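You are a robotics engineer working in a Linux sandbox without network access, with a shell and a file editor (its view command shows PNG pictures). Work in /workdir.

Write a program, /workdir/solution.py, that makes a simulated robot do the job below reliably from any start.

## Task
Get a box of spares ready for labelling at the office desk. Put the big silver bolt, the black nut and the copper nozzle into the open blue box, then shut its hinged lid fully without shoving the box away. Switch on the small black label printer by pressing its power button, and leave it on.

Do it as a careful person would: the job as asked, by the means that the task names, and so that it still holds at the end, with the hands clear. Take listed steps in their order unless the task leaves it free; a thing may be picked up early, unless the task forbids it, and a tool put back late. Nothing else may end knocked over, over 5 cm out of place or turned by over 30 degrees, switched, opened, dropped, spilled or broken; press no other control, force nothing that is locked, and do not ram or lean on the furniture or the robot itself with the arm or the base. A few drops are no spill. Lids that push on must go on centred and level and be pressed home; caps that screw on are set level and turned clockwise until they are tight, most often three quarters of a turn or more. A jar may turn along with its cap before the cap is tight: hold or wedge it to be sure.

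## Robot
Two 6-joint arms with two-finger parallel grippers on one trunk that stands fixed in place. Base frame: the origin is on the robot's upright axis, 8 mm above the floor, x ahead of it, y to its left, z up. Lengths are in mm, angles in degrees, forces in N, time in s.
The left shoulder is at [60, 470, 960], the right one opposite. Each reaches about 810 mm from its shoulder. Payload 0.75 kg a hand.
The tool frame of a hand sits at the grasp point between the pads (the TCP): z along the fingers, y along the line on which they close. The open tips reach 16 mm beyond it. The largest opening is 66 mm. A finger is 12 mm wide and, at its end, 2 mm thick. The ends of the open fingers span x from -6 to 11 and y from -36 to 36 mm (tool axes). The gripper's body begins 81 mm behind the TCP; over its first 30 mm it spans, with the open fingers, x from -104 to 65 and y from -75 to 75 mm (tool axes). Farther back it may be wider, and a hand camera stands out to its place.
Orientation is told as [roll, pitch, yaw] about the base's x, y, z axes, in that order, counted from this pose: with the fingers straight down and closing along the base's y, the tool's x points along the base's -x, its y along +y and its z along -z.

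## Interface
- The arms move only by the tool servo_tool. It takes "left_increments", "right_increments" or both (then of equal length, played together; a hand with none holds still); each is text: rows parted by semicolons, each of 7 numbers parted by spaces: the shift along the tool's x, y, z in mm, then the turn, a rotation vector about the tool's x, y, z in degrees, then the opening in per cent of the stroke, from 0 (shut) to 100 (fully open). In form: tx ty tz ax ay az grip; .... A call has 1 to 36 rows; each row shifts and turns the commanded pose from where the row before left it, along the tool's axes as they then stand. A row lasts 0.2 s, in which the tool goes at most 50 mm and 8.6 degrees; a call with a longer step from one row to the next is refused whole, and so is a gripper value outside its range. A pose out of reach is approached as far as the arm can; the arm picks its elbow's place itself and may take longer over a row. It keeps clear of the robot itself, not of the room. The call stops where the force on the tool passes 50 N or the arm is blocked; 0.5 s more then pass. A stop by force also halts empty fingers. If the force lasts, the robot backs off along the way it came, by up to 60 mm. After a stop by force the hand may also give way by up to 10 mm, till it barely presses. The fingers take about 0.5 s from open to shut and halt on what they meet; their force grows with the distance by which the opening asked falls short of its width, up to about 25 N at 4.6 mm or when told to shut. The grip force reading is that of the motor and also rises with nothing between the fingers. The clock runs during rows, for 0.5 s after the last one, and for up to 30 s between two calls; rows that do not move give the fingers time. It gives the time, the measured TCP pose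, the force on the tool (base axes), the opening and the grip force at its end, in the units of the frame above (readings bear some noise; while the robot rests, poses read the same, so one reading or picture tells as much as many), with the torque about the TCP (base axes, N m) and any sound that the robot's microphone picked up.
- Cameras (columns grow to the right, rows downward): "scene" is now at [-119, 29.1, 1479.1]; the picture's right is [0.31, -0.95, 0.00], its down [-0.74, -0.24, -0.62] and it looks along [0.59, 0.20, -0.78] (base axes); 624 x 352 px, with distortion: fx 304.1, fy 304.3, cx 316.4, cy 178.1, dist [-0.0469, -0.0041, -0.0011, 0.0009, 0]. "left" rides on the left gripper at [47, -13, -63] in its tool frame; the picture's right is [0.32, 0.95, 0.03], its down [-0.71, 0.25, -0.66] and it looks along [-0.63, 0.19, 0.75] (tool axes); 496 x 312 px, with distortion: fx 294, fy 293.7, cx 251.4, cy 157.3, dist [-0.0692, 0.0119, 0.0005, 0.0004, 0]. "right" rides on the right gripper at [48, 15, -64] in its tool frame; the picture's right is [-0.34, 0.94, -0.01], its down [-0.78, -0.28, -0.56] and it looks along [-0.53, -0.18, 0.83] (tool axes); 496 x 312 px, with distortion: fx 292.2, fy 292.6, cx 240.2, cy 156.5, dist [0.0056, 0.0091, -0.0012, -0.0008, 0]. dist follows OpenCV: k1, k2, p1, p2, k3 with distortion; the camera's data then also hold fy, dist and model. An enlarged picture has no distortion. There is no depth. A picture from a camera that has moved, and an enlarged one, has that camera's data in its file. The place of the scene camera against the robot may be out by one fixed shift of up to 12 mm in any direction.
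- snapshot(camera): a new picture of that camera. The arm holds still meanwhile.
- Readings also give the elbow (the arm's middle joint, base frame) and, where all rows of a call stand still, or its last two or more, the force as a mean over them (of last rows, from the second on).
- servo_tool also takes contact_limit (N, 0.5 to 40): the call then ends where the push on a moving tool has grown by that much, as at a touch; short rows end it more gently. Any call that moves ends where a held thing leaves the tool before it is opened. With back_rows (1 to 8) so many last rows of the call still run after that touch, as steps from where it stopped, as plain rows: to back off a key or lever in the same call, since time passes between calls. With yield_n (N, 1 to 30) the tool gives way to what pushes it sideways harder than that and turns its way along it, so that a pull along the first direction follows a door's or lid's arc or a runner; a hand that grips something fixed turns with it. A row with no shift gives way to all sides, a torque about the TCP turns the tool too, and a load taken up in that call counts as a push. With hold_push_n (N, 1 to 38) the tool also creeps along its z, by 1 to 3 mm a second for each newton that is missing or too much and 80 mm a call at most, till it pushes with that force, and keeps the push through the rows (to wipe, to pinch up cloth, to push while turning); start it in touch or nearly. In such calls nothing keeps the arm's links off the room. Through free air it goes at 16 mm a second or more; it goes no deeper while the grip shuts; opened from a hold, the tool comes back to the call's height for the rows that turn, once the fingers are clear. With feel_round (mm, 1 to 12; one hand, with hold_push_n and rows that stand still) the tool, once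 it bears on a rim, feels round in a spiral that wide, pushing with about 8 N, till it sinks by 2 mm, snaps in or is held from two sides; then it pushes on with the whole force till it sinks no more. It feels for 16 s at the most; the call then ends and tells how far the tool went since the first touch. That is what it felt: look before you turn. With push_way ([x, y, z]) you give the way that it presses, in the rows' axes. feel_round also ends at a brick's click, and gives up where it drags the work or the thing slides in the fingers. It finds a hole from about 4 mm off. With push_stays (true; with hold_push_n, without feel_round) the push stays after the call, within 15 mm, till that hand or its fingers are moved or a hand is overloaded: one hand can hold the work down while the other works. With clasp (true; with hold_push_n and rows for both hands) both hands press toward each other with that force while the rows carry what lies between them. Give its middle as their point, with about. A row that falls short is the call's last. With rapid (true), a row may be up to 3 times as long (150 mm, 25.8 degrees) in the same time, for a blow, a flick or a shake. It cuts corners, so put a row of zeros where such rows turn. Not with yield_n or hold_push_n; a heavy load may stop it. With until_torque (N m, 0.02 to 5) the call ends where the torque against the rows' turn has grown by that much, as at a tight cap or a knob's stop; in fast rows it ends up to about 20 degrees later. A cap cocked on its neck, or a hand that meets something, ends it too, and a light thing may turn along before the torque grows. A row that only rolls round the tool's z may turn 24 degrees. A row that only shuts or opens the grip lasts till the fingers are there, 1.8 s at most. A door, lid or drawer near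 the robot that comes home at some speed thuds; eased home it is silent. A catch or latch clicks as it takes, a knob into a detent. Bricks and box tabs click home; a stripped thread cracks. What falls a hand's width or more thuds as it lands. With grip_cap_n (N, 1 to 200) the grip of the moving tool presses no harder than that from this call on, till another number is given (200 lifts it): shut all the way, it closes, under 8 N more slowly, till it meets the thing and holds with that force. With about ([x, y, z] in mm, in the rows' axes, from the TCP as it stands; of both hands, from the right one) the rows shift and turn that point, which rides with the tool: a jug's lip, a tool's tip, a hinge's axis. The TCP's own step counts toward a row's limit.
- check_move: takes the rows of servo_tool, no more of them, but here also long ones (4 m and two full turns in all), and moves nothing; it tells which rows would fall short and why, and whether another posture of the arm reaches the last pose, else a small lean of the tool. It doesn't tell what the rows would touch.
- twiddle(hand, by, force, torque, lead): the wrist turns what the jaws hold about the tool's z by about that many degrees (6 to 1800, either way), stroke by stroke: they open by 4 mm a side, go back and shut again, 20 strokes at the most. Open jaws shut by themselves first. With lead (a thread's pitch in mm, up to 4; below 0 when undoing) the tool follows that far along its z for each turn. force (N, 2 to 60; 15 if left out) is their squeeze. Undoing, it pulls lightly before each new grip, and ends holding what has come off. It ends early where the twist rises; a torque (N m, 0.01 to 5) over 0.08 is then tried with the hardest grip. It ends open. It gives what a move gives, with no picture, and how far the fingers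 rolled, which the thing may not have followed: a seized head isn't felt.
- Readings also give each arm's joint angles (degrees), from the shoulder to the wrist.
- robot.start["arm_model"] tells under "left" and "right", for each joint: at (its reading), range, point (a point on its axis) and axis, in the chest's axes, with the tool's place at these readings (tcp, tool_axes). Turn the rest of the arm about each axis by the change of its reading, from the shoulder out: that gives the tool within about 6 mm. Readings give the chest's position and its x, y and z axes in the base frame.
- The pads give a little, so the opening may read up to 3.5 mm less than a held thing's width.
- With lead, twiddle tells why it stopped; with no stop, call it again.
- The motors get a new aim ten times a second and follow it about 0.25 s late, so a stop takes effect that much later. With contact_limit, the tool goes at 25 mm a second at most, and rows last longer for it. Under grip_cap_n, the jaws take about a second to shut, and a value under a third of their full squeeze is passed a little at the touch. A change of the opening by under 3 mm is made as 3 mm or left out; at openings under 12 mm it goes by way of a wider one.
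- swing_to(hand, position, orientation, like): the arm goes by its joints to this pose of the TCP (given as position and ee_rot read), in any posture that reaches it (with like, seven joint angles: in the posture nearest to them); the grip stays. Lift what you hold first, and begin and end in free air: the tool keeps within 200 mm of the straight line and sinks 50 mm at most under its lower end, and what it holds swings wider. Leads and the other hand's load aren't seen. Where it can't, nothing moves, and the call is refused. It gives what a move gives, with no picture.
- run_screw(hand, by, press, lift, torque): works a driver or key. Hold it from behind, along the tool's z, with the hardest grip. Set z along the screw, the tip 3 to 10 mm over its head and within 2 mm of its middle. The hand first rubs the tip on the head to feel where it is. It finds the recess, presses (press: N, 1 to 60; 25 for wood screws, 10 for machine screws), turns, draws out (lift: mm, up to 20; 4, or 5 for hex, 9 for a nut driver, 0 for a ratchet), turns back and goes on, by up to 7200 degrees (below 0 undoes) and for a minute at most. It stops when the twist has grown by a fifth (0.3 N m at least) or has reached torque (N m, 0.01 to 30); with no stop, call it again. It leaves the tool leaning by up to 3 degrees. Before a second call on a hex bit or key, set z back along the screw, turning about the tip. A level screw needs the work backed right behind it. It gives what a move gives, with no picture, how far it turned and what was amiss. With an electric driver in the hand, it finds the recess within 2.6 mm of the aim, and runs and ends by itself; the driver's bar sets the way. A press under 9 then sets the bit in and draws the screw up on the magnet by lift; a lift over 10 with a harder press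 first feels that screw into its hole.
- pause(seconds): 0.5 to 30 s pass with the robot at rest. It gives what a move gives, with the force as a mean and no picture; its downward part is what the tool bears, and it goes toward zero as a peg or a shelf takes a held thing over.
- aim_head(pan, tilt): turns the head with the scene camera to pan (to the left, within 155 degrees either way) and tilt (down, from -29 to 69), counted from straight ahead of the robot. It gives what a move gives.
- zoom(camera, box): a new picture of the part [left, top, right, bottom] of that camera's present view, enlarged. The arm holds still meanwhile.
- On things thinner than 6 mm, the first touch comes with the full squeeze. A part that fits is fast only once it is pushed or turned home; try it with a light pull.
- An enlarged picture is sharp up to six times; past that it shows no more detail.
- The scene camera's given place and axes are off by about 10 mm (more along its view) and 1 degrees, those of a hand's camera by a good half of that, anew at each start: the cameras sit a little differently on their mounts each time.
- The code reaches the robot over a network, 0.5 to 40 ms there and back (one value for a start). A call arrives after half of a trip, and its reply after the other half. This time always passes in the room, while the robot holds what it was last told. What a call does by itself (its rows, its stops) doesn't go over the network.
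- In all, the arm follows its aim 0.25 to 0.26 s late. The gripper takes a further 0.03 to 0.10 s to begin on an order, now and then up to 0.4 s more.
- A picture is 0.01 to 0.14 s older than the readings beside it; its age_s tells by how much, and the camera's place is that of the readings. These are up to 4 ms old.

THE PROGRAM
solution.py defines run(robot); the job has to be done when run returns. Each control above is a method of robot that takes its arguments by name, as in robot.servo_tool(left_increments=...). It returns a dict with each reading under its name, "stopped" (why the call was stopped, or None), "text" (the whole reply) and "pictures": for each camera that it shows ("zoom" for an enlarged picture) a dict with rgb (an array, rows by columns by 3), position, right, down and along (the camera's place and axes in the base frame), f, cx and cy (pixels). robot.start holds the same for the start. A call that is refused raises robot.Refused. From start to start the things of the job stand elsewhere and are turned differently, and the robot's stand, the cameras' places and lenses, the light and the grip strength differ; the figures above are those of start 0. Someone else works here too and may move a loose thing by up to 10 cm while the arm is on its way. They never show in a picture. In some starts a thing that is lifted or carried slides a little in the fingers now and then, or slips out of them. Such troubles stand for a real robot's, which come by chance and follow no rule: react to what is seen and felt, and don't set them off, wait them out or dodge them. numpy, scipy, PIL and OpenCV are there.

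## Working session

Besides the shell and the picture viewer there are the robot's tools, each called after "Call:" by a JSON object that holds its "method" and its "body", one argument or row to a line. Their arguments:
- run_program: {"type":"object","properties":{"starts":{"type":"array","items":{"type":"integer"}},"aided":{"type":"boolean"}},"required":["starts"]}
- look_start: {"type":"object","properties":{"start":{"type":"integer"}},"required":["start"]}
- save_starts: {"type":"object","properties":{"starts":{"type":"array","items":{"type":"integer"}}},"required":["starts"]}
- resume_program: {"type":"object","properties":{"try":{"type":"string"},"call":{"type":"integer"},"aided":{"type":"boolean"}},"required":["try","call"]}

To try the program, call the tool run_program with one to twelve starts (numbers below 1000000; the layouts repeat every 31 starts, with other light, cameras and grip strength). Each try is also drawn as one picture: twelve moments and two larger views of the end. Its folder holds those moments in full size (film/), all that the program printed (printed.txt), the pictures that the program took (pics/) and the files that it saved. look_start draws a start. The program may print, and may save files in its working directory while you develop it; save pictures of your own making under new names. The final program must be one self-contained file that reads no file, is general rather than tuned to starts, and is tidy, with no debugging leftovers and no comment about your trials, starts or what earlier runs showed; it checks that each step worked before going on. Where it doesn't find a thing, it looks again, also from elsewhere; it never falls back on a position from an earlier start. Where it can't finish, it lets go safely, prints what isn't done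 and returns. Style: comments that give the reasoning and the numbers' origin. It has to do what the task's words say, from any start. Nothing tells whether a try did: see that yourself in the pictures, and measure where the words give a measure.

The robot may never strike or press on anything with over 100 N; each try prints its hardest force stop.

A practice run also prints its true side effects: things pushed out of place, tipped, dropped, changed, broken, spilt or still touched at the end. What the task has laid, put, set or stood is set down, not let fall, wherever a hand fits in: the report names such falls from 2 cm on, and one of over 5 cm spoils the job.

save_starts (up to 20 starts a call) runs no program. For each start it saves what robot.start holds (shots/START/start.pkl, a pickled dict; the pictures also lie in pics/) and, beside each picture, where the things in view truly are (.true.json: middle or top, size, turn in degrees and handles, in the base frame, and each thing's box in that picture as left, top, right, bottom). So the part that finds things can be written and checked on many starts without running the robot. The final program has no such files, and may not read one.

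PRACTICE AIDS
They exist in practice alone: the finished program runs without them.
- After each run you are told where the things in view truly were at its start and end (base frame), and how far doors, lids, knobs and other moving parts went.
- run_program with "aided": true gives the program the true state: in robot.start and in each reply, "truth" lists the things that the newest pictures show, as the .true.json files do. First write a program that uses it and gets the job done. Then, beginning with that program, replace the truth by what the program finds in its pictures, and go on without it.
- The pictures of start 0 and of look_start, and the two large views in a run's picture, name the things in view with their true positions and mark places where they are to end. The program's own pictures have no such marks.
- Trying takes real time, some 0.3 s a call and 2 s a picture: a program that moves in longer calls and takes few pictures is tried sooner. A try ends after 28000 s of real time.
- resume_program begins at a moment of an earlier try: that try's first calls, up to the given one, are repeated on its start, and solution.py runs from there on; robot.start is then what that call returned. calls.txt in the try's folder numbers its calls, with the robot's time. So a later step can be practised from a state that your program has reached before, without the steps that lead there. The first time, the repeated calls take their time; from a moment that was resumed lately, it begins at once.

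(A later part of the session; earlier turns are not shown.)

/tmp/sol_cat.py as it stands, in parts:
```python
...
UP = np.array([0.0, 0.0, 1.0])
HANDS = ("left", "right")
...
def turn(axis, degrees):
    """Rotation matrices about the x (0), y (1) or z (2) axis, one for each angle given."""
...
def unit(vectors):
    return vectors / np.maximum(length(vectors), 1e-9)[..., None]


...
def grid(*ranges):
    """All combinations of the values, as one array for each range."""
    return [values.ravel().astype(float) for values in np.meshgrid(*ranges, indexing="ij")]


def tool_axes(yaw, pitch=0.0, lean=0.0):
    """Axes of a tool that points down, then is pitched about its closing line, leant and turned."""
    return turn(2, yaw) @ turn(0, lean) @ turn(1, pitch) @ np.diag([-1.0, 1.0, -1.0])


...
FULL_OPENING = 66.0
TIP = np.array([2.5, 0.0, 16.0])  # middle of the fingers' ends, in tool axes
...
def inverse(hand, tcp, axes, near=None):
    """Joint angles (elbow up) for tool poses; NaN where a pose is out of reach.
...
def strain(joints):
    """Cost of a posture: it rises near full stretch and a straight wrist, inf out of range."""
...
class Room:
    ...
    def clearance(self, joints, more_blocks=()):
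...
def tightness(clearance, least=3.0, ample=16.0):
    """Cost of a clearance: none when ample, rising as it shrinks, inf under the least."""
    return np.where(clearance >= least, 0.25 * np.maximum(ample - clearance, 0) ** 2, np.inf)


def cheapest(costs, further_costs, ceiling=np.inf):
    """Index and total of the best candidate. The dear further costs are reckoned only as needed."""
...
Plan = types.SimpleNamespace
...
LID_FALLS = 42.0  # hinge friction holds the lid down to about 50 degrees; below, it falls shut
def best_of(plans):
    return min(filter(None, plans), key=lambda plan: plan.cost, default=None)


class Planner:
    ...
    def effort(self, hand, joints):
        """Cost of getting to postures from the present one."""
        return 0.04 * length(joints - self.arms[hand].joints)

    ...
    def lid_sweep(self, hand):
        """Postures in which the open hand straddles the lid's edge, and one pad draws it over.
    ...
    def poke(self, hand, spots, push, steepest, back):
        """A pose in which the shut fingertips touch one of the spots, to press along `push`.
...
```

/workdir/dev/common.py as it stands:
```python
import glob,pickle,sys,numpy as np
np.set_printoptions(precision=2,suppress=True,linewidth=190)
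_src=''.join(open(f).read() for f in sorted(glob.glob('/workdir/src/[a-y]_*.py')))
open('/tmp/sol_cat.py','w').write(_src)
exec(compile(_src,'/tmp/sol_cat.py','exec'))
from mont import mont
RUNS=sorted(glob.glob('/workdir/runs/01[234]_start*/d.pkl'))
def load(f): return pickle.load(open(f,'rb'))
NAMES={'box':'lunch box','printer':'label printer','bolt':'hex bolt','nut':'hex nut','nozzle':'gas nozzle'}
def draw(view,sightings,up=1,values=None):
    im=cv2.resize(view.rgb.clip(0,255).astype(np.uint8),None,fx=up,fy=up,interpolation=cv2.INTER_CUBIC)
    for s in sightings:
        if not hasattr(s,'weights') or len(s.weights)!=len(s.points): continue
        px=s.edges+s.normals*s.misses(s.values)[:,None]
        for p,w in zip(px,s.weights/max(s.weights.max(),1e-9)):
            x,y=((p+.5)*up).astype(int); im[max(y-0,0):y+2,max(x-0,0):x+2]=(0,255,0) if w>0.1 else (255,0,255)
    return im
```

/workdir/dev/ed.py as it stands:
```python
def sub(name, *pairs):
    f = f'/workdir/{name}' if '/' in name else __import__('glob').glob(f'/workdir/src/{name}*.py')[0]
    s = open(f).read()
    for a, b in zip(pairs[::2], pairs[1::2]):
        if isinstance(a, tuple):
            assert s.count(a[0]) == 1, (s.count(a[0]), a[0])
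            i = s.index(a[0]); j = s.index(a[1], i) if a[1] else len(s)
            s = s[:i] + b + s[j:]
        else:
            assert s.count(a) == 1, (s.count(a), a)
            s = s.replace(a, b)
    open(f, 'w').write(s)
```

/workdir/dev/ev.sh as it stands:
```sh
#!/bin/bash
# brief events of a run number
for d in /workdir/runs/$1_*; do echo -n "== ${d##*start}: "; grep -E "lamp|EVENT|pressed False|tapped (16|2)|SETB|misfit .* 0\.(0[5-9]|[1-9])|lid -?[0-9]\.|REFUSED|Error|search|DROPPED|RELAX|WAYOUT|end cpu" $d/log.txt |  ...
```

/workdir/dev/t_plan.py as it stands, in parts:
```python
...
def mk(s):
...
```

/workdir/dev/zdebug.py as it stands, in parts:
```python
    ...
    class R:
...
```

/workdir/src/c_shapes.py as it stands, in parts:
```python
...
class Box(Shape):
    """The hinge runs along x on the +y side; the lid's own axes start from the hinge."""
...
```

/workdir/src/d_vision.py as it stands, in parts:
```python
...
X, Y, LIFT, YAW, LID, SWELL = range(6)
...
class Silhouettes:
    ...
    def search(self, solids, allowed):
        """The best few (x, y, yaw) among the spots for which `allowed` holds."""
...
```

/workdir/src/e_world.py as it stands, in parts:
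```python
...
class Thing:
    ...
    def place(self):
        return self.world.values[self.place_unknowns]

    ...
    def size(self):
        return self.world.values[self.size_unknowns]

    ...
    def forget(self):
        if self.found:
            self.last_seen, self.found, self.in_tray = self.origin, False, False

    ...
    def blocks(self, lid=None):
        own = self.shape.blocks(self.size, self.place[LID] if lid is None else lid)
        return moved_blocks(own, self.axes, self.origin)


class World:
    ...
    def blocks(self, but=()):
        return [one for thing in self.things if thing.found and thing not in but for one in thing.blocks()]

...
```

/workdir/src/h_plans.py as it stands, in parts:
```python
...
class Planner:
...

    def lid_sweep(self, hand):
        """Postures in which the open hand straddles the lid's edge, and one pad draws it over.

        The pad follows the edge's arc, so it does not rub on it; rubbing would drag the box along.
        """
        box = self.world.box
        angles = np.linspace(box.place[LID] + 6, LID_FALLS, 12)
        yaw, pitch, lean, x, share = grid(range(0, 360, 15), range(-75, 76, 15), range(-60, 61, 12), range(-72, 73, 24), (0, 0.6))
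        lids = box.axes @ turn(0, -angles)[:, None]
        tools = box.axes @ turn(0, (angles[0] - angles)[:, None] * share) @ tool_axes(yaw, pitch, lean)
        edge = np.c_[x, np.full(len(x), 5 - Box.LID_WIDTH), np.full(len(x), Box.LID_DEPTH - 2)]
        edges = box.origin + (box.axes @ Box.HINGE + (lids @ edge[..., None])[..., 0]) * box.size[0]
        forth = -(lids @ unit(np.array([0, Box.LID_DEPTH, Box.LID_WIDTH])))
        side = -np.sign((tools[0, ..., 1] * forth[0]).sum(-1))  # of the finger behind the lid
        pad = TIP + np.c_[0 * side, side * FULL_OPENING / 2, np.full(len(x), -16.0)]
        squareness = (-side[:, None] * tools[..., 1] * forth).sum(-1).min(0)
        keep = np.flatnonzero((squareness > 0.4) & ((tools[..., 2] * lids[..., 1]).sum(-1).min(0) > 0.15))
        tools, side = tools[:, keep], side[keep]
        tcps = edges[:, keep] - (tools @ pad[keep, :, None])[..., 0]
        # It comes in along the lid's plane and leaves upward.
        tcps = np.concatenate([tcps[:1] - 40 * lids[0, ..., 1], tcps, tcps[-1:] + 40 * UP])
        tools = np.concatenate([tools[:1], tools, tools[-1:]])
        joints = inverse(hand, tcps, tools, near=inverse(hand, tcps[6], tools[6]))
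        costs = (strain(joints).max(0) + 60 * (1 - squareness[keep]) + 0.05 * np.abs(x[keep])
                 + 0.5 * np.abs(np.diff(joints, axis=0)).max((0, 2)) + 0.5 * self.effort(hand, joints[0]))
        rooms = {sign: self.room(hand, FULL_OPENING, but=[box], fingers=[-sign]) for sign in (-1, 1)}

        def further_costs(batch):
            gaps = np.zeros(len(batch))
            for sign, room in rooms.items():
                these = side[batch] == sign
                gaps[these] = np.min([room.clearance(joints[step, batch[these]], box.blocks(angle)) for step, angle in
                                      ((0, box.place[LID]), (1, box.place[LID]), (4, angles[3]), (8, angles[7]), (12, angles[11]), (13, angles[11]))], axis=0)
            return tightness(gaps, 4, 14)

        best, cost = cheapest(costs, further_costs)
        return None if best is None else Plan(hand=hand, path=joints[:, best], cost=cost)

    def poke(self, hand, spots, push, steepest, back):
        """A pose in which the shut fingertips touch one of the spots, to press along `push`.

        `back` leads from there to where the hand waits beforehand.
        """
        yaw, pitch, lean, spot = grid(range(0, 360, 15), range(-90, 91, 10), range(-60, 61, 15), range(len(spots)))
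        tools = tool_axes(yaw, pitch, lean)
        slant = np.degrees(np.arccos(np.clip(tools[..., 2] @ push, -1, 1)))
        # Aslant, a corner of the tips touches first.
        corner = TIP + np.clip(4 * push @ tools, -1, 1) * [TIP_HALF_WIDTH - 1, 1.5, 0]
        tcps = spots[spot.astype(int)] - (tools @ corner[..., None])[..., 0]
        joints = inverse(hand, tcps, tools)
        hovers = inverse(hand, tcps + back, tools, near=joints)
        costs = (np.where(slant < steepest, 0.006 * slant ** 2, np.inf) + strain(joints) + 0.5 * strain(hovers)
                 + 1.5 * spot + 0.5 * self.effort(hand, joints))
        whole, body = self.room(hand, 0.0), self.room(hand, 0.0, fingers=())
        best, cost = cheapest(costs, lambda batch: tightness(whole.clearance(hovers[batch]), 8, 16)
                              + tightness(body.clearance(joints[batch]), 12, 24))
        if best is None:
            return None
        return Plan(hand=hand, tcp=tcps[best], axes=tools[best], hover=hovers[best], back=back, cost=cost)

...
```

Call:
{"method": "run_program", "body": {
  "starts": [8,23,26,27,28,29,30],
  "aided": true
}}

```text
start 8: the program ran to its end; ended at 347 s after 255 calls; force stops 0; side effects: none; picture: runs/027_start8/film.png
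truly, at the start (base frame, mm): hex bolt middle [523.0, 539.0, 776.0], turned 14.0 degrees; lunch box middle [621.0, 679.0, 780.0], turned -106.0 degrees; hex nut middle [390.0, 666.0, 767.0], turned 149.0 degrees; gas nozzle middle [597.0, 483.0, 791.0], turned 83.0 degrees; lunch box lid middle [723.0, 649.0, 864.0], turned to 105.0 degrees (shut 0.0, open 105.0); label printer power button middle [640.0, 310.0, 842.0], slid to -0.0 (shut 0.0, open 2.0)
truly, at the end (base frame, mm): hex bolt middle [636.0, 674.0, 779.0], turned 57.0 degrees; lunch box middle [620.0, 678.0, 780.0], turned -106.0 degrees; hex nut middle [618.0, 719.0, 771.0], turned 98.0 degrees; gas nozzle middle [586.0, 623.0, 774.0], turned 66.0 degrees; lunch box lid middle [617.0, 679.0, 823.0], turned to -0.0 degrees (shut 0.0, open 105.0); label printer power button middle [658.0, 306.0, 842.0], slid to -0.0 (shut 0.0, open 2.0); delivery note middle [307.0, 910.0, 760.0], its own corners [[179.0, 919.0, 759.0], [255.0, 793.0, 759.0], [435.0, 901.0, 759.0], [359.0, 1028.0, 759.0]], 100% lying open
truly, parts that move: lunch box lid turns from 0 (shut) to 105 (open) degrees: 105 at the start, -0 to 105 on the way, -0 at the end; label printer power button slides from 0 (shut) to 2 (open) mm: -0 at the start, -0 to -0 on the way, -0 at the end
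Setback: the nozzle is not in the box yet
Setback: the box seemed out of place
Setback: the printer's lamp is dark
The job is done.

start 23: the program ran to its end; ended at 367 s after 271 calls; force stops 0; side effects: none; picture: runs/027_start23/film.png
truly, at the start (base frame, mm): hex bolt middle [203.0, -606.0, 775.0], turned -95.0 degrees; lunch box middle [424.0, -756.0, 779.0], turned -141.0 degrees; hex nut middle [415.0, -528.0, 767.0], turned -126.0 degrees; gas nozzle middle [182.0, -731.0, 791.0], turned 16.0 degrees; lunch box lid middle [491.0, -840.0, 864.0], turned to 105.0 degrees (shut 0.0, open 105.0); delivery note middle [552.0, -425.0, 759.0], its own corners [[539.0, -297.0, 759.0], [427.0, -394.0, 759.0], [565.0, -552.0, 759.0], [677.0, -455.0, 759.0]], 100% lying open
truly, at the end (base frame, mm): lunch box middle [426.0, -759.0, 779.0], turned -141.0 degrees; lunch box lid middle [424.0, -757.0, 823.0], turned to -0.0 degrees (shut 0.0, open 105.0); label printer power button middle [59.0, -891.0, 842.0], slid to -0.0 (shut 0.0, open 2.0); label printer middle [52.0, -985.0, 824.0], turned 154.0 degrees
truly, parts that move: lunch box lid turns from 0 (shut) to 105 (open) degrees: 105 at the start, -0 to 105 on the way, -0 at the end; label printer power button slides from 0 (shut) to 2 (open) mm: -0 at the start, -0 to -0 on the way, -0 at the end
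The job is done.

start 26: the program ran to its end; ended at 303 s after 209 calls; force stops 0; side effects: none; picture: runs/027_start26/film.png
truly, at the start (base frame, mm): hex bolt middle [440.0, 119.0, 758.0], turned 141.0 degrees; lunch box middle [467.0, 365.0, 765.0], turned -180.0 degrees; hex nut middle [303.0, 242.0, 751.0], turned 89.0 degrees; gas nozzle middle [483.0, 154.0, 773.0], turned -126.0 degrees; lunch box lid middle [467.0, 252.0, 854.0], turned to 105.0 degrees (shut 0.0, open 105.0); label printer power button middle [608.0, 80.0, 826.0], slid to -0.0 (shut 0.0, open 2.0); delivery note middle [217.0, 471.0, 744.0], its own corners [[88.0, 471.0, 743.0], [174.0, 350.0, 743.0], [345.0, 471.0, 743.0], [260.0, 592.0, 743.0]], 100% lying open
truly, at the end (base frame, mm): hex bolt middle [470.0, 330.0, 762.0], turned -176.0 degrees; lunch box middle [467.0, 365.0, 765.0], turned -180.0 degrees; gas nozzle middle [507.0, 397.0, 777.0], turned -87.0 degrees; lunch box lid middle [467.0, 368.0, 811.0], turned to -0.0 degrees (shut 0.0, open 105.0); label printer power button middle [612.0, 72.0, 826.0], slid to -0.0 (shut 0.0, open 2.0)
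truly, parts that move: lunch box lid turns from 0 (shut) to 105 (open) degrees: 105 at the start, -0 to 105 on the way, -0 at the end; label printer power button slides from 0 (shut) to 2 (open) mm: -0 at the start, -0 to -0 on the way, -0 at the end
Setback: the fingers did not get the bolt
The job is done.

start 27: the program ran to its end; ended at 294 s after 214 calls; force stops 0; side effects: none; picture: runs/027_start27/film.png
truly, at the start (base frame, mm): hex bolt middle [356.0, 146.0, 755.0], turned 11.0 degrees; lunch box middle [602.0, 148.0, 763.0], turned -85.0 degrees; hex nut middle [363.0, 292.0, 748.0], turned 157.0 degrees; gas nozzle middle [402.0, 85.0, 769.0], turned 112.0 degrees; lunch box lid middle [722.0, 159.0, 858.0], turned to 105.0 degrees (shut 0.0, open 105.0); label printer power button middle [597.0, -190.0, 823.0], slid to -0.0 (shut 0.0, open 2.0); delivery note middle [260.0, 434.0, 741.0], its own corners [[132.0, 439.0, 740.0], [212.0, 315.0, 740.0], [388.0, 429.0, 740.0], [308.0, 553.0, 740.0]], 100% lying open
truly, at the end (base frame, mm): hex bolt middle [639.0, 191.0, 759.0], turned 79.0 degrees; lunch box middle [602.0, 148.0, 763.0], turned -85.0 degrees; hex nut middle [582.0, 187.0, 752.0], turned 77.0 degrees; gas nozzle middle [625.0, 106.0, 773.0], turned -142.0 degrees; lunch box lid middle [599.0, 147.0, 812.0], turned to -0.0 degrees (shut 0.0, open 105.0); label printer power button middle [602.0, -190.0, 823.0], slid to -0.0 (shut 0.0, open 2.0)
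truly, parts that move: lunch box lid turns from 0 (shut) to 105 (open) degrees: 105 at the start, -0 to 105 on the way, -0 at the end; label printer power button slides from 0 (shut) to 2 (open) mm: -0 at the start, -0 to -0 on the way, -0 at the end
The job is done.

start 28: the program ran to its end; ended at 295 s after 210 calls; force stops 0; side effects: none; picture: runs/027_start28/film.png
truly, at the start (base frame, mm): hex bolt middle [441.0, 0.0, 765.0], turned -172.0 degrees; lunch box middle [526.0, 242.0, 770.0], turned 24.0 degrees; hex nut middle [374.0, 99.0, 758.0], turned -93.0 degrees; gas nozzle middle [555.0, 20.0, 781.0], turned -17.0 degrees; lunch box lid middle [485.0, 337.0, 852.0], turned to 105.0 degrees (shut 0.0, open 105.0); label printer power button middle [578.0, -202.0, 833.0], slid to -0.0 (shut 0.0, open 2.0); delivery note middle [268.0, 351.0, 751.0], its own corners [[139.0, 350.0, 750.0], [225.0, 230.0, 750.0], [396.0, 352.0, 750.0], [310.0, 472.0, 750.0]], 100% lying open; label printer middle [672.0, -187.0, 815.0], turned -103.0 degrees
truly, at the end (base frame, mm): hex bolt middle [524.0, 243.0, 769.0], turned -136.0 degrees; lunch box middle [525.0, 243.0, 770.0], turned 24.0 degrees; hex nut middle [480.0, 256.0, 761.0], turned 17.0 degrees; gas nozzle middle [567.0, 237.0, 765.0], turned -43.0 degrees; lunch box lid middle [526.0, 241.0, 812.0], turned to -0.0 degrees (shut 0.0, open 105.0); label printer power button middle [588.0, -204.0, 833.0], slid to -0.0 (shut 0.0, open 2.0)
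truly, parts that move: lunch box lid turns from 0 (shut) to 105 (open) degrees: 105 at the start, -0 to 105 on the way, -0 at the end; label printer power button slides from 0 (shut) to 2 (open) mm: -0 at the start, -0 to -0 on the way, -0 at the end
The job is done.

start 29: the program ran to its end; ended at 376 s after 248 calls; force stops 0; side effects: none; picture: runs/027_start29/film.png
truly, at the start (base frame, mm): hex bolt middle [340.0, 44.0, 764.0], turned 166.0 degrees; lunch box middle [558.0, 147.0, 769.0], turned -153.0 degrees; hex nut middle [325.0, 141.0, 756.0], turned -147.0 degrees; gas nozzle middle [493.0, -16.0, 776.0], turned 98.0 degrees; lunch box lid middle [608.0, 46.0, 859.0], turned to 105.0 degrees (shut 0.0, open 105.0); label printer power button middle [663.0, -201.0, 830.0], slid to -0.0 (shut 0.0, open 2.0); delivery note middle [285.0, 304.0, 748.0], its own corners [[156.0, 303.0, 747.0], [242.0, 183.0, 747.0], [413.0, 305.0, 747.0], [327.0, 425.0, 747.0]], 100% lying open; stack of paper middle [493.0, 506.0, 759.0], turned -136.0 degrees
truly, at the end (base frame, mm): lunch box middle [559.0, 146.0, 769.0], turned -154.0 degrees; lunch box lid middle [558.0, 149.0, 815.0], turned to -0.0 degrees (shut 0.0, open 105.0); label printer power button middle [684.0, -180.0, 830.0], slid to -0.0 (shut 0.0, open 2.0)
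truly, parts that move: lunch box lid turns from 0 (shut) to 105 (open) degrees: 105 at the start, -0 to 105 on the way, -0 at the end; label printer power button slides from 0 (shut) to 2 (open) mm: -0 at the start, -0 to -0 on the way, -0 at the end
Setback: the printer's lamp is dark
Setback: the printer's front is not in sight
Setback: the printer has been moved
Setback: there is no way to get at the printer's button
Setback: there is no way to get at the printer's button
Setback: there is no way to get at the printer's button
Setback: there is no way to get at the printer's button
Not done: the printer is not switched on.

start 30: the program ran to its end; ended at 193 s after 153 calls; force stops 0; side effects: none; picture: runs/027_start30/film.png
truly, at the start (base frame, mm): hex bolt middle [381.0, 71.0, 756.0], turned 3.0 degrees; lunch box middle [541.0, 179.0, 764.0], turned -116.0 degrees; hex nut middle [313.0, 163.0, 749.0], turned 20.0 degrees; gas nozzle middle [501.0, 3.0, 773.0], turned 4.0 degrees; lunch box lid middle [647.0, 126.0, 857.0], turned to 105.0 degrees (shut 0.0, open 105.0); delivery note middle [212.0, 388.0, 742.0], its own corners [[85.0, 377.0, 741.0], [180.0, 264.0, 741.0], [340.0, 399.0, 741.0], [245.0, 512.0, 741.0]], 100% lying open
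truly, at the end (base frame, mm): hex bolt middle [590.0, 200.0, 760.0], turned 58.0 degrees; lunch box middle [541.0, 179.0, 764.0], turned -116.0 degrees; hex nut middle [493.0, 154.0, 753.0], turned -30.0 degrees; gas nozzle middle [538.0, 134.0, 777.0], turned 17.0 degrees; lunch box lid middle [647.0, 126.0, 857.0], turned to 105.0 degrees (shut 0.0, open 105.0)
truly, parts that move: lunch box lid turns from 0 (shut) to 105 (open) degrees: 105 at the start, 105 to 105 on the way, 105 at the end; label printer power button slides from 0 (shut) to 2 (open) mm: -0 at the start, -0 to -0 on the way, -0 at the end
Setback: the nut has been moved
Setback: there is no way to get at the lid
Setback: there is no way to get at the lid
Setback: there is no way to get at the lid
Setback: there is no way to get at the lid
Setback: there is no way to get at the lid
Not done: the lid is not shut; the printer is not switched on.
```

```bash
cd /workdir && bash dev/ev.sh 027; grep -n -A60 "switch_on" runs/027_start29/log.txt | cut -c1-190 | cut -d- -f2- | head -60
```

```text
== 23: 11 search printer MB 153;28 search nozzle MB 186;38 search bolt MB 186;122 WAYOUT [35.3 7. 3. ];221 lid 3.0/3.0;236 click;242 lid 0.8/0.8;251 lamp False -0.00;263 click;268 lamp True 0.32;271 end cpu 110.366883536 MB 278;
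== 26: 45 ! pick the fingers did not get the bolt;48 search bolt MB 185;84 RELAX [-3.1 0.5 17. ];171 lid 2.5/2.5;183 click;188 lid -0.0/-0.0;193 lamp False -0.00;200 click;206 lamp True 0.43;209 end cpu 39.495657268 MB 256;
== 27: 150 lid 3.1/3.1;166 click;171 lid 0.1/0.1;179 lid 9.1/0.5;183 lid 0.4/0.4;195 lamp False 0.01;206 click;211 lamp True 0.30;214 end cpu 37.630144187 MB 257;
== 28: 147 lid 3.2/3.2;162 click;170 lid 0.3/0.3;179 lid 1.7/0.7;193 lamp False -0.01;201 click;206 lamp True 0.42;210 end cpu 46.657011228 MB 240;
== 29: 166 lid 3.0/3.0;173 lid 3.0/3.0;190 click;196 lid -0.1/-0.1;205 lamp False 0.01;222 lamp False 0.00;222 ! switch_on the printer's lamp is dark;226 lamp False 0.00;234 click;235 tapped 16;239 ! lamp_is_lit the printer's front is not in sight;246 ! inspect the printer has been moved;246 ! switch_on there is no way to get at the printer's button;246 ! switch_on there is no way to get at the printer's button;246 ! switch_on there is no way to get at the printer's button;246 ! switch_on there is no way to get at the printer's button;248 end cpu 45.576114274 MB 241;
== 30: 85 ! last_look the nut has been moved;149 ! swing_lid there is no way to get at the lid;149 ! swing_lid there is no way to get at the lid;149 ! swing_lid there is no way to get at the lid;149 ! swing_lid there is no way to get at the lid;149 ! swing_lid there is no way to get at the lid;153 end cpu 27.558812252 MB 233;
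== 8: 17 search bolt MB 185;133 ! pack the nozzle is not in the box yet;181 misfit left 0.132;185 ! swing_lid the box seemed out of place;194 misfit left 0.131;198 lid 3.1/3.1;208 click;214 lid -0.2/-0.2;217 lamp False -0.00;235 lamp False -0.00;235 ! switch_on the printer's lamp is dark;239 lamp False -0.00;246 click;247 tapped 16;251 lamp True 0.35;255 end cpu 59.856395288 MB 287;
170:196   297 switch_on MB 241
196   297 inspect right printer  MB 241
196   297 park left   MB 241
201   315     + printer  R v1.00 m0.90 w0.80 d0.98 c0.68 g0.92 z1.1 [ 747 -164  746  271]  s1.000 tied err [-2.4 -0.2 -0.5]
201   315 inspect right printer  MB 241
203   320       first [0.4 0.1 2.2]
205   320     + printer  R v1.00 m0.98 w0.96 d0.97 c0.50 g0.24 z0.8 [ 747 -165  746  271]  s1.001 tied err [-2.3 -0.6 -0.9]
205   320     lamp False 0.012996007
206   322     grip right 0.0
208   324       first [ 1.1 -0.4  4.2]
212   327 last_look  printer MB 241
212   327     + printer  S v0.90 m0.76 w0.61 d0.97 c0.53 g0.73 z0.5 [ 747 -165  746  272]  s1.002 tied err [-2.2 -0.7 -0.9]
216   331     reach True [ 616.9 -203.8  847.1] off [ 0.4 -2.3 -0.3] F [2.6 1.2 2.9]
216   331    TRUTH label printer power button [663.0, -201.0, 830.0] -> [672.0, -201.0, 830.0] yaw None tilt None -0.0
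216   331    TRUTH label printer [749.0, -164.0, 812.0] -> [758.0, -161.0, 812.0] yaw -87.0 tilt 0 
218   333     tapped 12
218   333 inspect right printer  MB 241
222   337     + printer  R v1.00 m0.98 w0.96 d0.97 c0.49 g0.23 z0.7 [ 756 -162  746  273]  s1.002 new err [-2.4 -1.1 -0.9]
222   337     lamp False 0.0074484833
189:222   337   SETBACK in switch_on the printer's lamp is dark
190:222   337 switch_on MB 241
222   337 inspect right printer  MB 241
224   339       first [ 1.  -1.3  2.2]
226   339     + printer  R v1.00 m0.97 w0.95 d0.97 c0.50 g0.24 z0.6 [ 756 -162  746  273]  s1.002 tied err [-2.5 -1.2 -1. ]
226   339     lamp False 0.0027624145
227   341     grip right 0.0
229   343       first [ 0.4 -1.5  2.9]
231   344 last_look  printer MB 241
231   344     + printer  S v0.90 m0.78 w0.64 d0.97 c0.53 g0.73 z0.4 [ 756 -163  746  273]  s1.002 tied err [-2.4 -1.6 -1. ]
233   346     reach True [ 626.8 -205.1  847.2] off [0.5 0.2 0.3] F [-12.8  -7.8   6.8]
233   346    TRUTH label printer power button [672.0, -201.0, 830.0] -> [684.0, -180.0, 830.0] yaw None tilt None -0.0
233   346    TRUTH label printer [758.0, -161.0, 812.0] -> [773.0, -149.0, 812.0] yaw -93.0 tilt 0 
234   348    EVENT servo_tool None click
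235   348     tapped 16
235   348 inspect right printer  MB 241
239   352     - printer R v1.00 m0.31 w0.08 d0.36 c0.13 g0.10 z0.7
239   352     ? printer R v0.87 m0.66 w0.59 d0.40 c0.41 g0.13 z1.7 [ 728.3 -175.3   -6.1] | R v1.00 m0.37 w0.29 d0.35 c0.16 g0.02 z0.7 [1287.6 -317.2  257.1] |
239   352     + printer  R v0.87 m0.66 w0.59 d0.40 c0.41 g0.13 z1.7 [ 728 -175  746   -7]  s1.002 new err [-44.8 -26.5  -1.4]
239   352   SETBACK in lamp_is_lit the printer's front is not in sight
209:239   352 switch_on MB 241
239   352 inspect right printer  MB 241
242   360     - printer R v1.00 m0.40 w0.35 d0.21 c0.75 g0.15 z5.0
242   360     ? printer R v1.00 m0.31 w0.22 d0.16 c0.39 g0.00 z1.2 [863.6 197.3 672.3] |
244   363       first [-0.5  0.3 -1.9]
246   364     - printer R v1.00 m0.54 w0.50 d0.27 c0.81 g0.10 z3.0
246   364     ? printer R v1.00 m0.78 w0.71 d0.40 c0.69 g0.05 z1.5 [ 789.7 -146.4  167.3] |
246   364     + printer  R v1.00 m0.78 w0.71 d0.40 c0.69 g0.05 z1.5 [ 790 -146  746  167]  s1.002 new err [16.7  2.6 -1.3]
246   364   SETBACK in inspect the printer has been moved
218:246   364 switch_on MB 241
219:246   364   SETBACK in switch_on there is no way to get at the printer's button
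220:246   364 switch_on MB 241
221:246   364   SETBACK in switch_on there is no way to get at the printer's button
222:246   364 switch_on MB 241
223:246   364   SETBACK in switch_on there is no way to get at the printer's button
224:246   364 switch_on MB 241
225:246   364   SETBACK in switch_on there is no way to get at the printer's button
246   364 park right   MB 241
248   376 end cpu 45.576114274 MB 241
```

View /workdir/runs/027_start29/film.png

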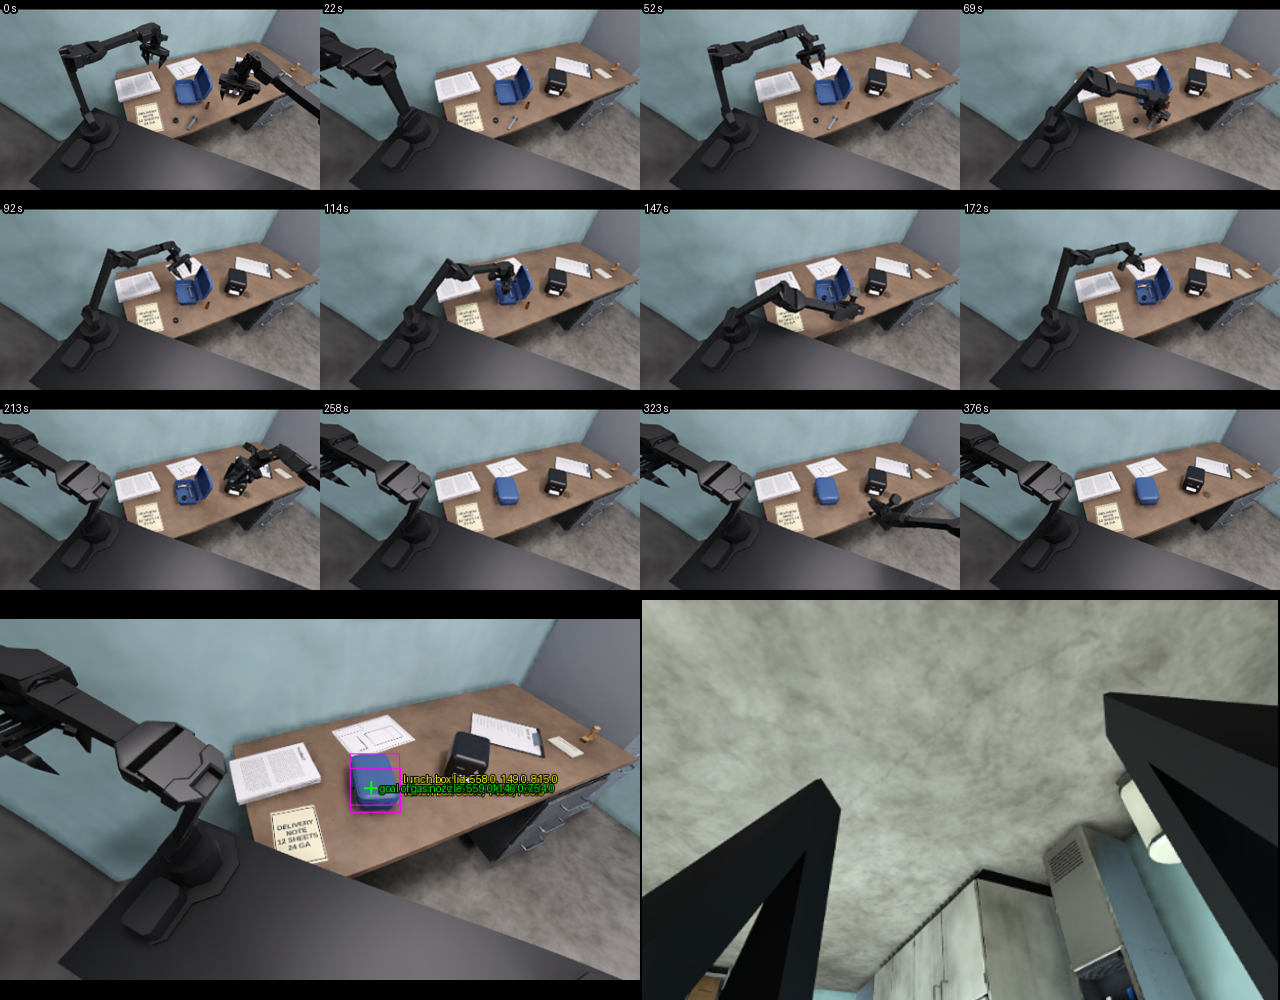

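```bash
cd /workdir/dev && python show.py 3 29:226,239,242,246 8:181,194
```

```text
(no output)
```

View /workdir/dev/m.png

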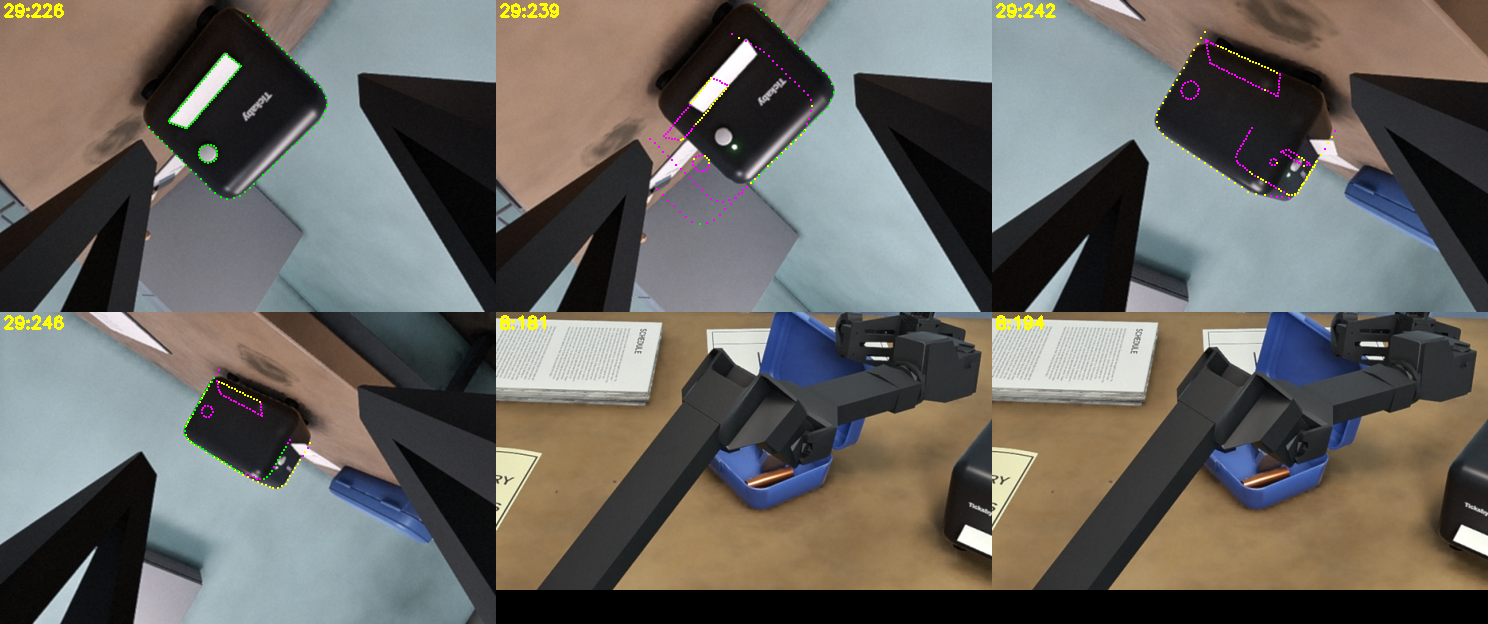

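```bash
cd /workdir/dev && sed -n 40,60p t_plan.py; cat t_moved.py | head -30; cat > t_lid.py <<'E'
from t_plan import *
def job(a):
    s,k=a; w,P=mk(s); rng=np.random.default_rng(s*100+k)
    for p in w.parts: p.forget()
    if k: w.values[w.box.place_unknowns]+=np.r_[(turn(2,rng.uniform(0,360))[0,:2]*rng.uniform(40,100)),0,rng.uniform(-20,20),0]
    t0=time.process_time(); p=best_of(map(P.lid_sweep,HANDS))
    w.values[w.box.place_unknowns[4]]=3; q=best_of(map(P.lid_press,HANDS))
    return ('%s%.0f'%(p.hand[0],p.cost) if p else 'NONE')+'/'+('%.0f'%q.cost if q else 'NONE')
if __name__=='__main__':
    n=int(sys.argv[1])
    with Pool(2) as p: R=p.map(job,[(s,k) for s in range(31) for k in range(n)])
    for s in range(31): print(s,*R[s*n:s*n+n],end=' | ' if n<3 else '\n')
E
time python t_lid.py 5
```

```text
    p=pick(P.lid_sweep); out+='lid '+('%s c%.0f'%(p.hand[0],p.cost) if p else 'NONE')
    w.values[w.box.place_unknowns[LID]]=2
    p=pick(P.lid_press); out+='| prs '+('%s c%.0f'%(p.hand[0],p.cost) if p else 'NONE')
    if w.printer.found: p=pick(P.button_press); out+='| btn '+('%s c%.0f'%(p.hand[0],p.cost) if p else 'NONE')
    return out+' %.0fs'%(time.process_time()-t0)
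if __name__=='__main__':
    with Pool(2) as p: print('\n'.join(p.map(job,[int(a) for a in sys.argv[1:]] or range(31),1)))
from t_plan import *
class FakeView:
    bareness=np.ones((10,10),np.float32); unknowns=[0]
    def pose(s,e): return None,None
    def project(s,p,*a): return np.zeros(p.shape[:-1]+(2,)),None
def setup(s,k,seed):
    w,P=mk(s); part=w.parts[k]
    if (s,k,seed)==(3,0,0): part.suppose(part.shape,[500,79,0,119,0]); return w,P,part,0
    rng=np.random.default_rng(seed*100+s)
    if k==0 and not hasattr(Bolt,'x'): pass
    p0=part.place.copy()
    for _ in range(200):
        a=rng.uniform(0,6.28); d=rng.uniform(50,100); part.suppose(part.shape,p0+[d*np.cos(a),d*np.sin(a),0,0,0])
        b=part.shape.sized_balls(part.size); c=(b[:,:3]@part.shape.posture.T+part.shape.middle(part.size))@part.axes.T+part.origin
        gap=(distance_to(w.blocks(but=[part])+ROBOT_BLOCKS,c)-b[:,3]).min()
        if 2<gap<40 and not w.in_tray(part.origin): return w,P,part,gap
    return None
def job(a):
    s,k,seed=a; r=setup(*a)
    if r is None: return a,None,0,0
    w,P,part,gap=r; t0=time.process_time()
    hands=nearer_hands(w.box.origin)
    g=P.transfer(hands,part,P.in_box(part)); kind='box'
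    if g is None or g.cost+g.release.cost>70:
        g2=P.transfer(hands,part,P.on_desk(part,FakeView()),g.cost+g.release.cost-50 if g else np.inf)
        if g2: g,kind=g2,'desk'
    if g is None: g=P.transfer(hands,part,P.on_desk(part,FakeView()),makeshift=True); kind='MAKE'
    return a,kind if g else 'NONE',g.cost if g else 0,gap,time.process_time()-t0
NUDGE=90
if __name__=='__main__':
0 l10/4 l10/2 l13/7 l12/9 l12/9
1 l8/1 l8/2 l11/2 l8/1 l9/1
2 l14/1 l17/1 l13/1 l15/1 l11/1
3 l18/3 l17/2 l26/2 r22/6 l14/1
4 r8/1 r8/1 r8/1 r8/1 r8/1
5 l8/1 l11/2 l8/2 l8/1 l8/1
6 l8/1 l8/1 l8/1 l9/1 l10/1
7 l12/2 l14/4 l13/3 l9/1 l10/1
8 l23/2 l26/4 l21/6 l14/1 NONE/5
9 l8/1 l8/1 l12/1 l9/1 l9/1
10 r30/1 r56/1 r14/1 r22/1 NONE/2
11 l16/6 l15/8 l12/4 l16/11 l16/10
12 r29/6 r14/3 r25/11 NONE/13 l33/7
13 l38/10 NONE/31 l15/4 l13/5 r30/36
14 l14/5 l13/3 l17/2 l13/4 l15/9
15 l12/2 l10/2 l16/4 l26/4 l19/3
16 l9/1 l15/2 l14/2 l15/2 l10/2
17 r15/7 r14/4 r28/5 r16/11 r10/1
18 l11/1 l8/1 l19/2 l8/1 l18/2
19 l17/1 l38/2 l15/1 l17/1 l15/2
20 l12/5 l10/4 l15/8 l11/9 l8/3
21 l15/1 l50/1 l36/1 l14/1 l15/1
22 l9/2 l10/2 l9/2 l8/1 l8/4
23 r16/1 r13/1 r14/1 r16/1 r16/1
24 l16/7 l18/4 l17/3 l15/5 l16/2
25 l15/1 l14/1 l15/1 l12/1 l12/1
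26 l9/1 l10/1 l12/1 l8/1 l9/1
27 l70/3 l37/1 l38/4 NONE/1 l19/2
28 l12/2 l8/1 l12/2 l11/1 l13/2
29 r28/2 r19/1 r39/4 r19/1 l15/1
30 r55/1 NONE/2 NONE/2 NONE/4 NONE/1
real	0m38.286s
user	1m9.293s
sys	0m4.433s
```

```bash
cd /workdir/dev && grep -h "TRUTH" ../runs/02*/log.txt | python -c "
import sys,re,numpy as np,collections
c=collections.Counter()
for l in sys.stdin:
    m=re.search(r'TRUTH (.*?) (\[.*?\]) -> (\[.*?\])',l); d=np.linalg.norm(np.subtract(eval(m[2]),eval(m[3])))
    if d>25 and 'lid' not in m[1]: c[m[1]]+=1
print(c)"
python - <<'E'
from ed import sub
sub('h_',('    def lid_sweep(self, hand):','    def poke('),'''    def lid_sweep(self, hand):
        """Postures in which the open hand straddles the lid's edge, and one pad draws it over.

        The pad follows the edge's arc, so it does not rub on it; rubbing would drag the box along.
        """
        front, side = 5 - Box.LID_WIDTH, Box.HALF_LENGTH - 5
        edges = [((x, front), (0, 1, 0), share) for x in range(-72, 73, 24) for share in (0, 0.6)]
        edges += [((k * side, y), (-k, 0, 0), 0.8) for k in (-1, 1) for y in (-112, -90)]
        return best_of(self._sweep(hand, *edge) for edge in edges)

    def _sweep(self, hand, spot, inward, share):
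        """The same for one spot of the lid's edge; the hand turns by a share of the lid's turn."""
        box = self.world.box
        angles = np.linspace(box.place[LID] + 6, LID_FALLS, 12)
        lids = box.axes @ turn(0, -angles)
        tools = (box.axes @ turn(0, (angles[0] - angles) * share))[:, None] @ tool_axes(
            *grid(range(0, 360, 15), range(-90, 91, 15), range(-60, 61, 12)))
        edges = box.origin + (box.axes @ Box.HINGE + lids @ [*spot, Box.LID_DEPTH - 2]) * box.size[0]
        forth, inward = lids @ unit(np.array([0, -Box.LID_DEPTH, spot[1]])), lids @ inward
        facing = (tools[..., 1] * forth[:, None]).sum(-1)
        side = -np.sign(facing[0])  # of the finger behind the lid
        squareness = (-side * facing).min(0)
        keep = (squareness > 0.4) & ((tools[..., 2] * inward[:, None]).sum(-1).min(0) > 0.15)
        tools, side = tools[:, keep], side[keep]
        pad = TIP + np.outer(side, [0, FULL_OPENING / 2, 0]) - 16 * UP
        tcps = edges[:, None] - (tools @ pad[..., None])[..., 0]
        # It comes in along the lid's plane, and leaves upward, or aside from a side edge.
        leave = UP if inward[0, 2] else -inward[0]
        tcps = np.concatenate([tcps[:1] - 40 * inward[0], tcps, tcps[-1:] + 40 * leave])
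        tools = np.concatenate([tools[:1], tools, tools[-1:]])
        angles = np.r_[box.place[LID], box.place[LID], angles[1:], LID_FALLS]
        joints = inverse(hand, tcps, tools, near=inverse(hand, tcps[6], tools[6]))
        costs = (strain(joints).max(0) + 60 * (1 - squareness[keep]) + 0.001 * spot[0] ** 2
                 + 0.5 * np.abs(np.diff(joints, axis=0)).max((0, 2))
                 + 0.5 * self.effort(hand, joints[0]))

        def further_costs(batch):
            gaps = np.zeros(len(batch))
            for sign in (-1, 1):
                room = self.room(hand, FULL_OPENING, but=[box], fingers=[-sign])
                these = side[batch] == sign
                gaps[these] = np.min([room.clearance(joints[k, batch[these]], box.blocks(angles[k]))
                                      for k in (0, 1, 4, 8, 12, 13)], axis=0)
            return tightness(gaps, 4, 14)

        best, cost = cheapest(costs, further_costs)
        return None if best is None else Plan(hand=hand, path=joints[:, best], cost=cost, spot=spot)

''')
s=open('t_lid.py').read().replace("'%s%.0f'%(p.hand[0],p.cost)","'%s%.0f%s'%(p.hand[0],p.cost,'S'*(abs(p.spot[0])>90))"); open('t_lid.py','w').write(s)
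E
time python t_lid.py 5
```

```text
Counter({'hex nut': 3, 'hex bolt': 2})
0 l9/4 l10/2 l13/7 l14/9 l14/9
1 l8/1 l8/2 l11/2 l8/1 l9/1
2 l14/1 l19/1 l13/1 l17/1 l11/1
3 l19S/3 l19S/2 l21S/2 r20S/6 l14/1
4 r7/1 r8/1 r8/1 r8/1 r7/1
5 l8/1 l12/2 l8/2 l8/1 l8/1
6 l8/1 l8/1 l7/1 l9/1 l10/1
7 l11/2 l14/4 l13/3 l9/1 l10/1
8 l25/2 l28/4 l23/6 l15/1 NONE/5
9 l8/1 l8/1 l12/1 l9/1 l9/1
10 r28S/1 l25S/1 r15/1 r22S/1 NONE/2
11 l17/6 l17/8 l12/4 l17/11 l17/10
12 r29/6 r14/3 r27/11 NONE/13 l21S/7
13 r28S/10 l29S/31 l15/4 l14/5 r20S/36
14 l14/5 l13/3 l17/2 l13/4 l15/9
15 l12/2 l10/2 l15/4 l26/4 l18/3
16 l9/1 l16/2 l14/2 l16/2 l9/2
17 r17/7 r15/4 r23S/5 r17/11 r10/1
18 l11/1 l8/1 l19/2 l8/1 l17/2
19 l19/1 l34S/2 l15/1 l18/1 l17/2
20 l12/5 l9/4 l16/8 l11/9 l8/3
21 l17/1 r25S/1 r22S/1 l14/1 l17/1
22 l8/2 l10/2 l9/2 l8/1 l8/4
23 r17/1 r12/1 r15/1 r17/1 r17/1
24 l18/7 l19S/4 l19/3 l17/5 l18/2
25 l15/1 l14/1 l15/1 l11/1 l12/1
26 l9/1 l11/1 l11/1 l8/1 l9/1
27 l30S/3 l29S/1 l21S/4 NONE/1 l20S/2
28 l13/2 l7/1 l12/2 l10/1 l13/2
29 r21S/2 r20S/1 r22S/4 r20S/1 l15/1
30 r22S/1 NONE/2 r25S/2 NONE/4 NONE/1
real	0m44.489s
user	1m25.086s
sys	0m0.626s
```

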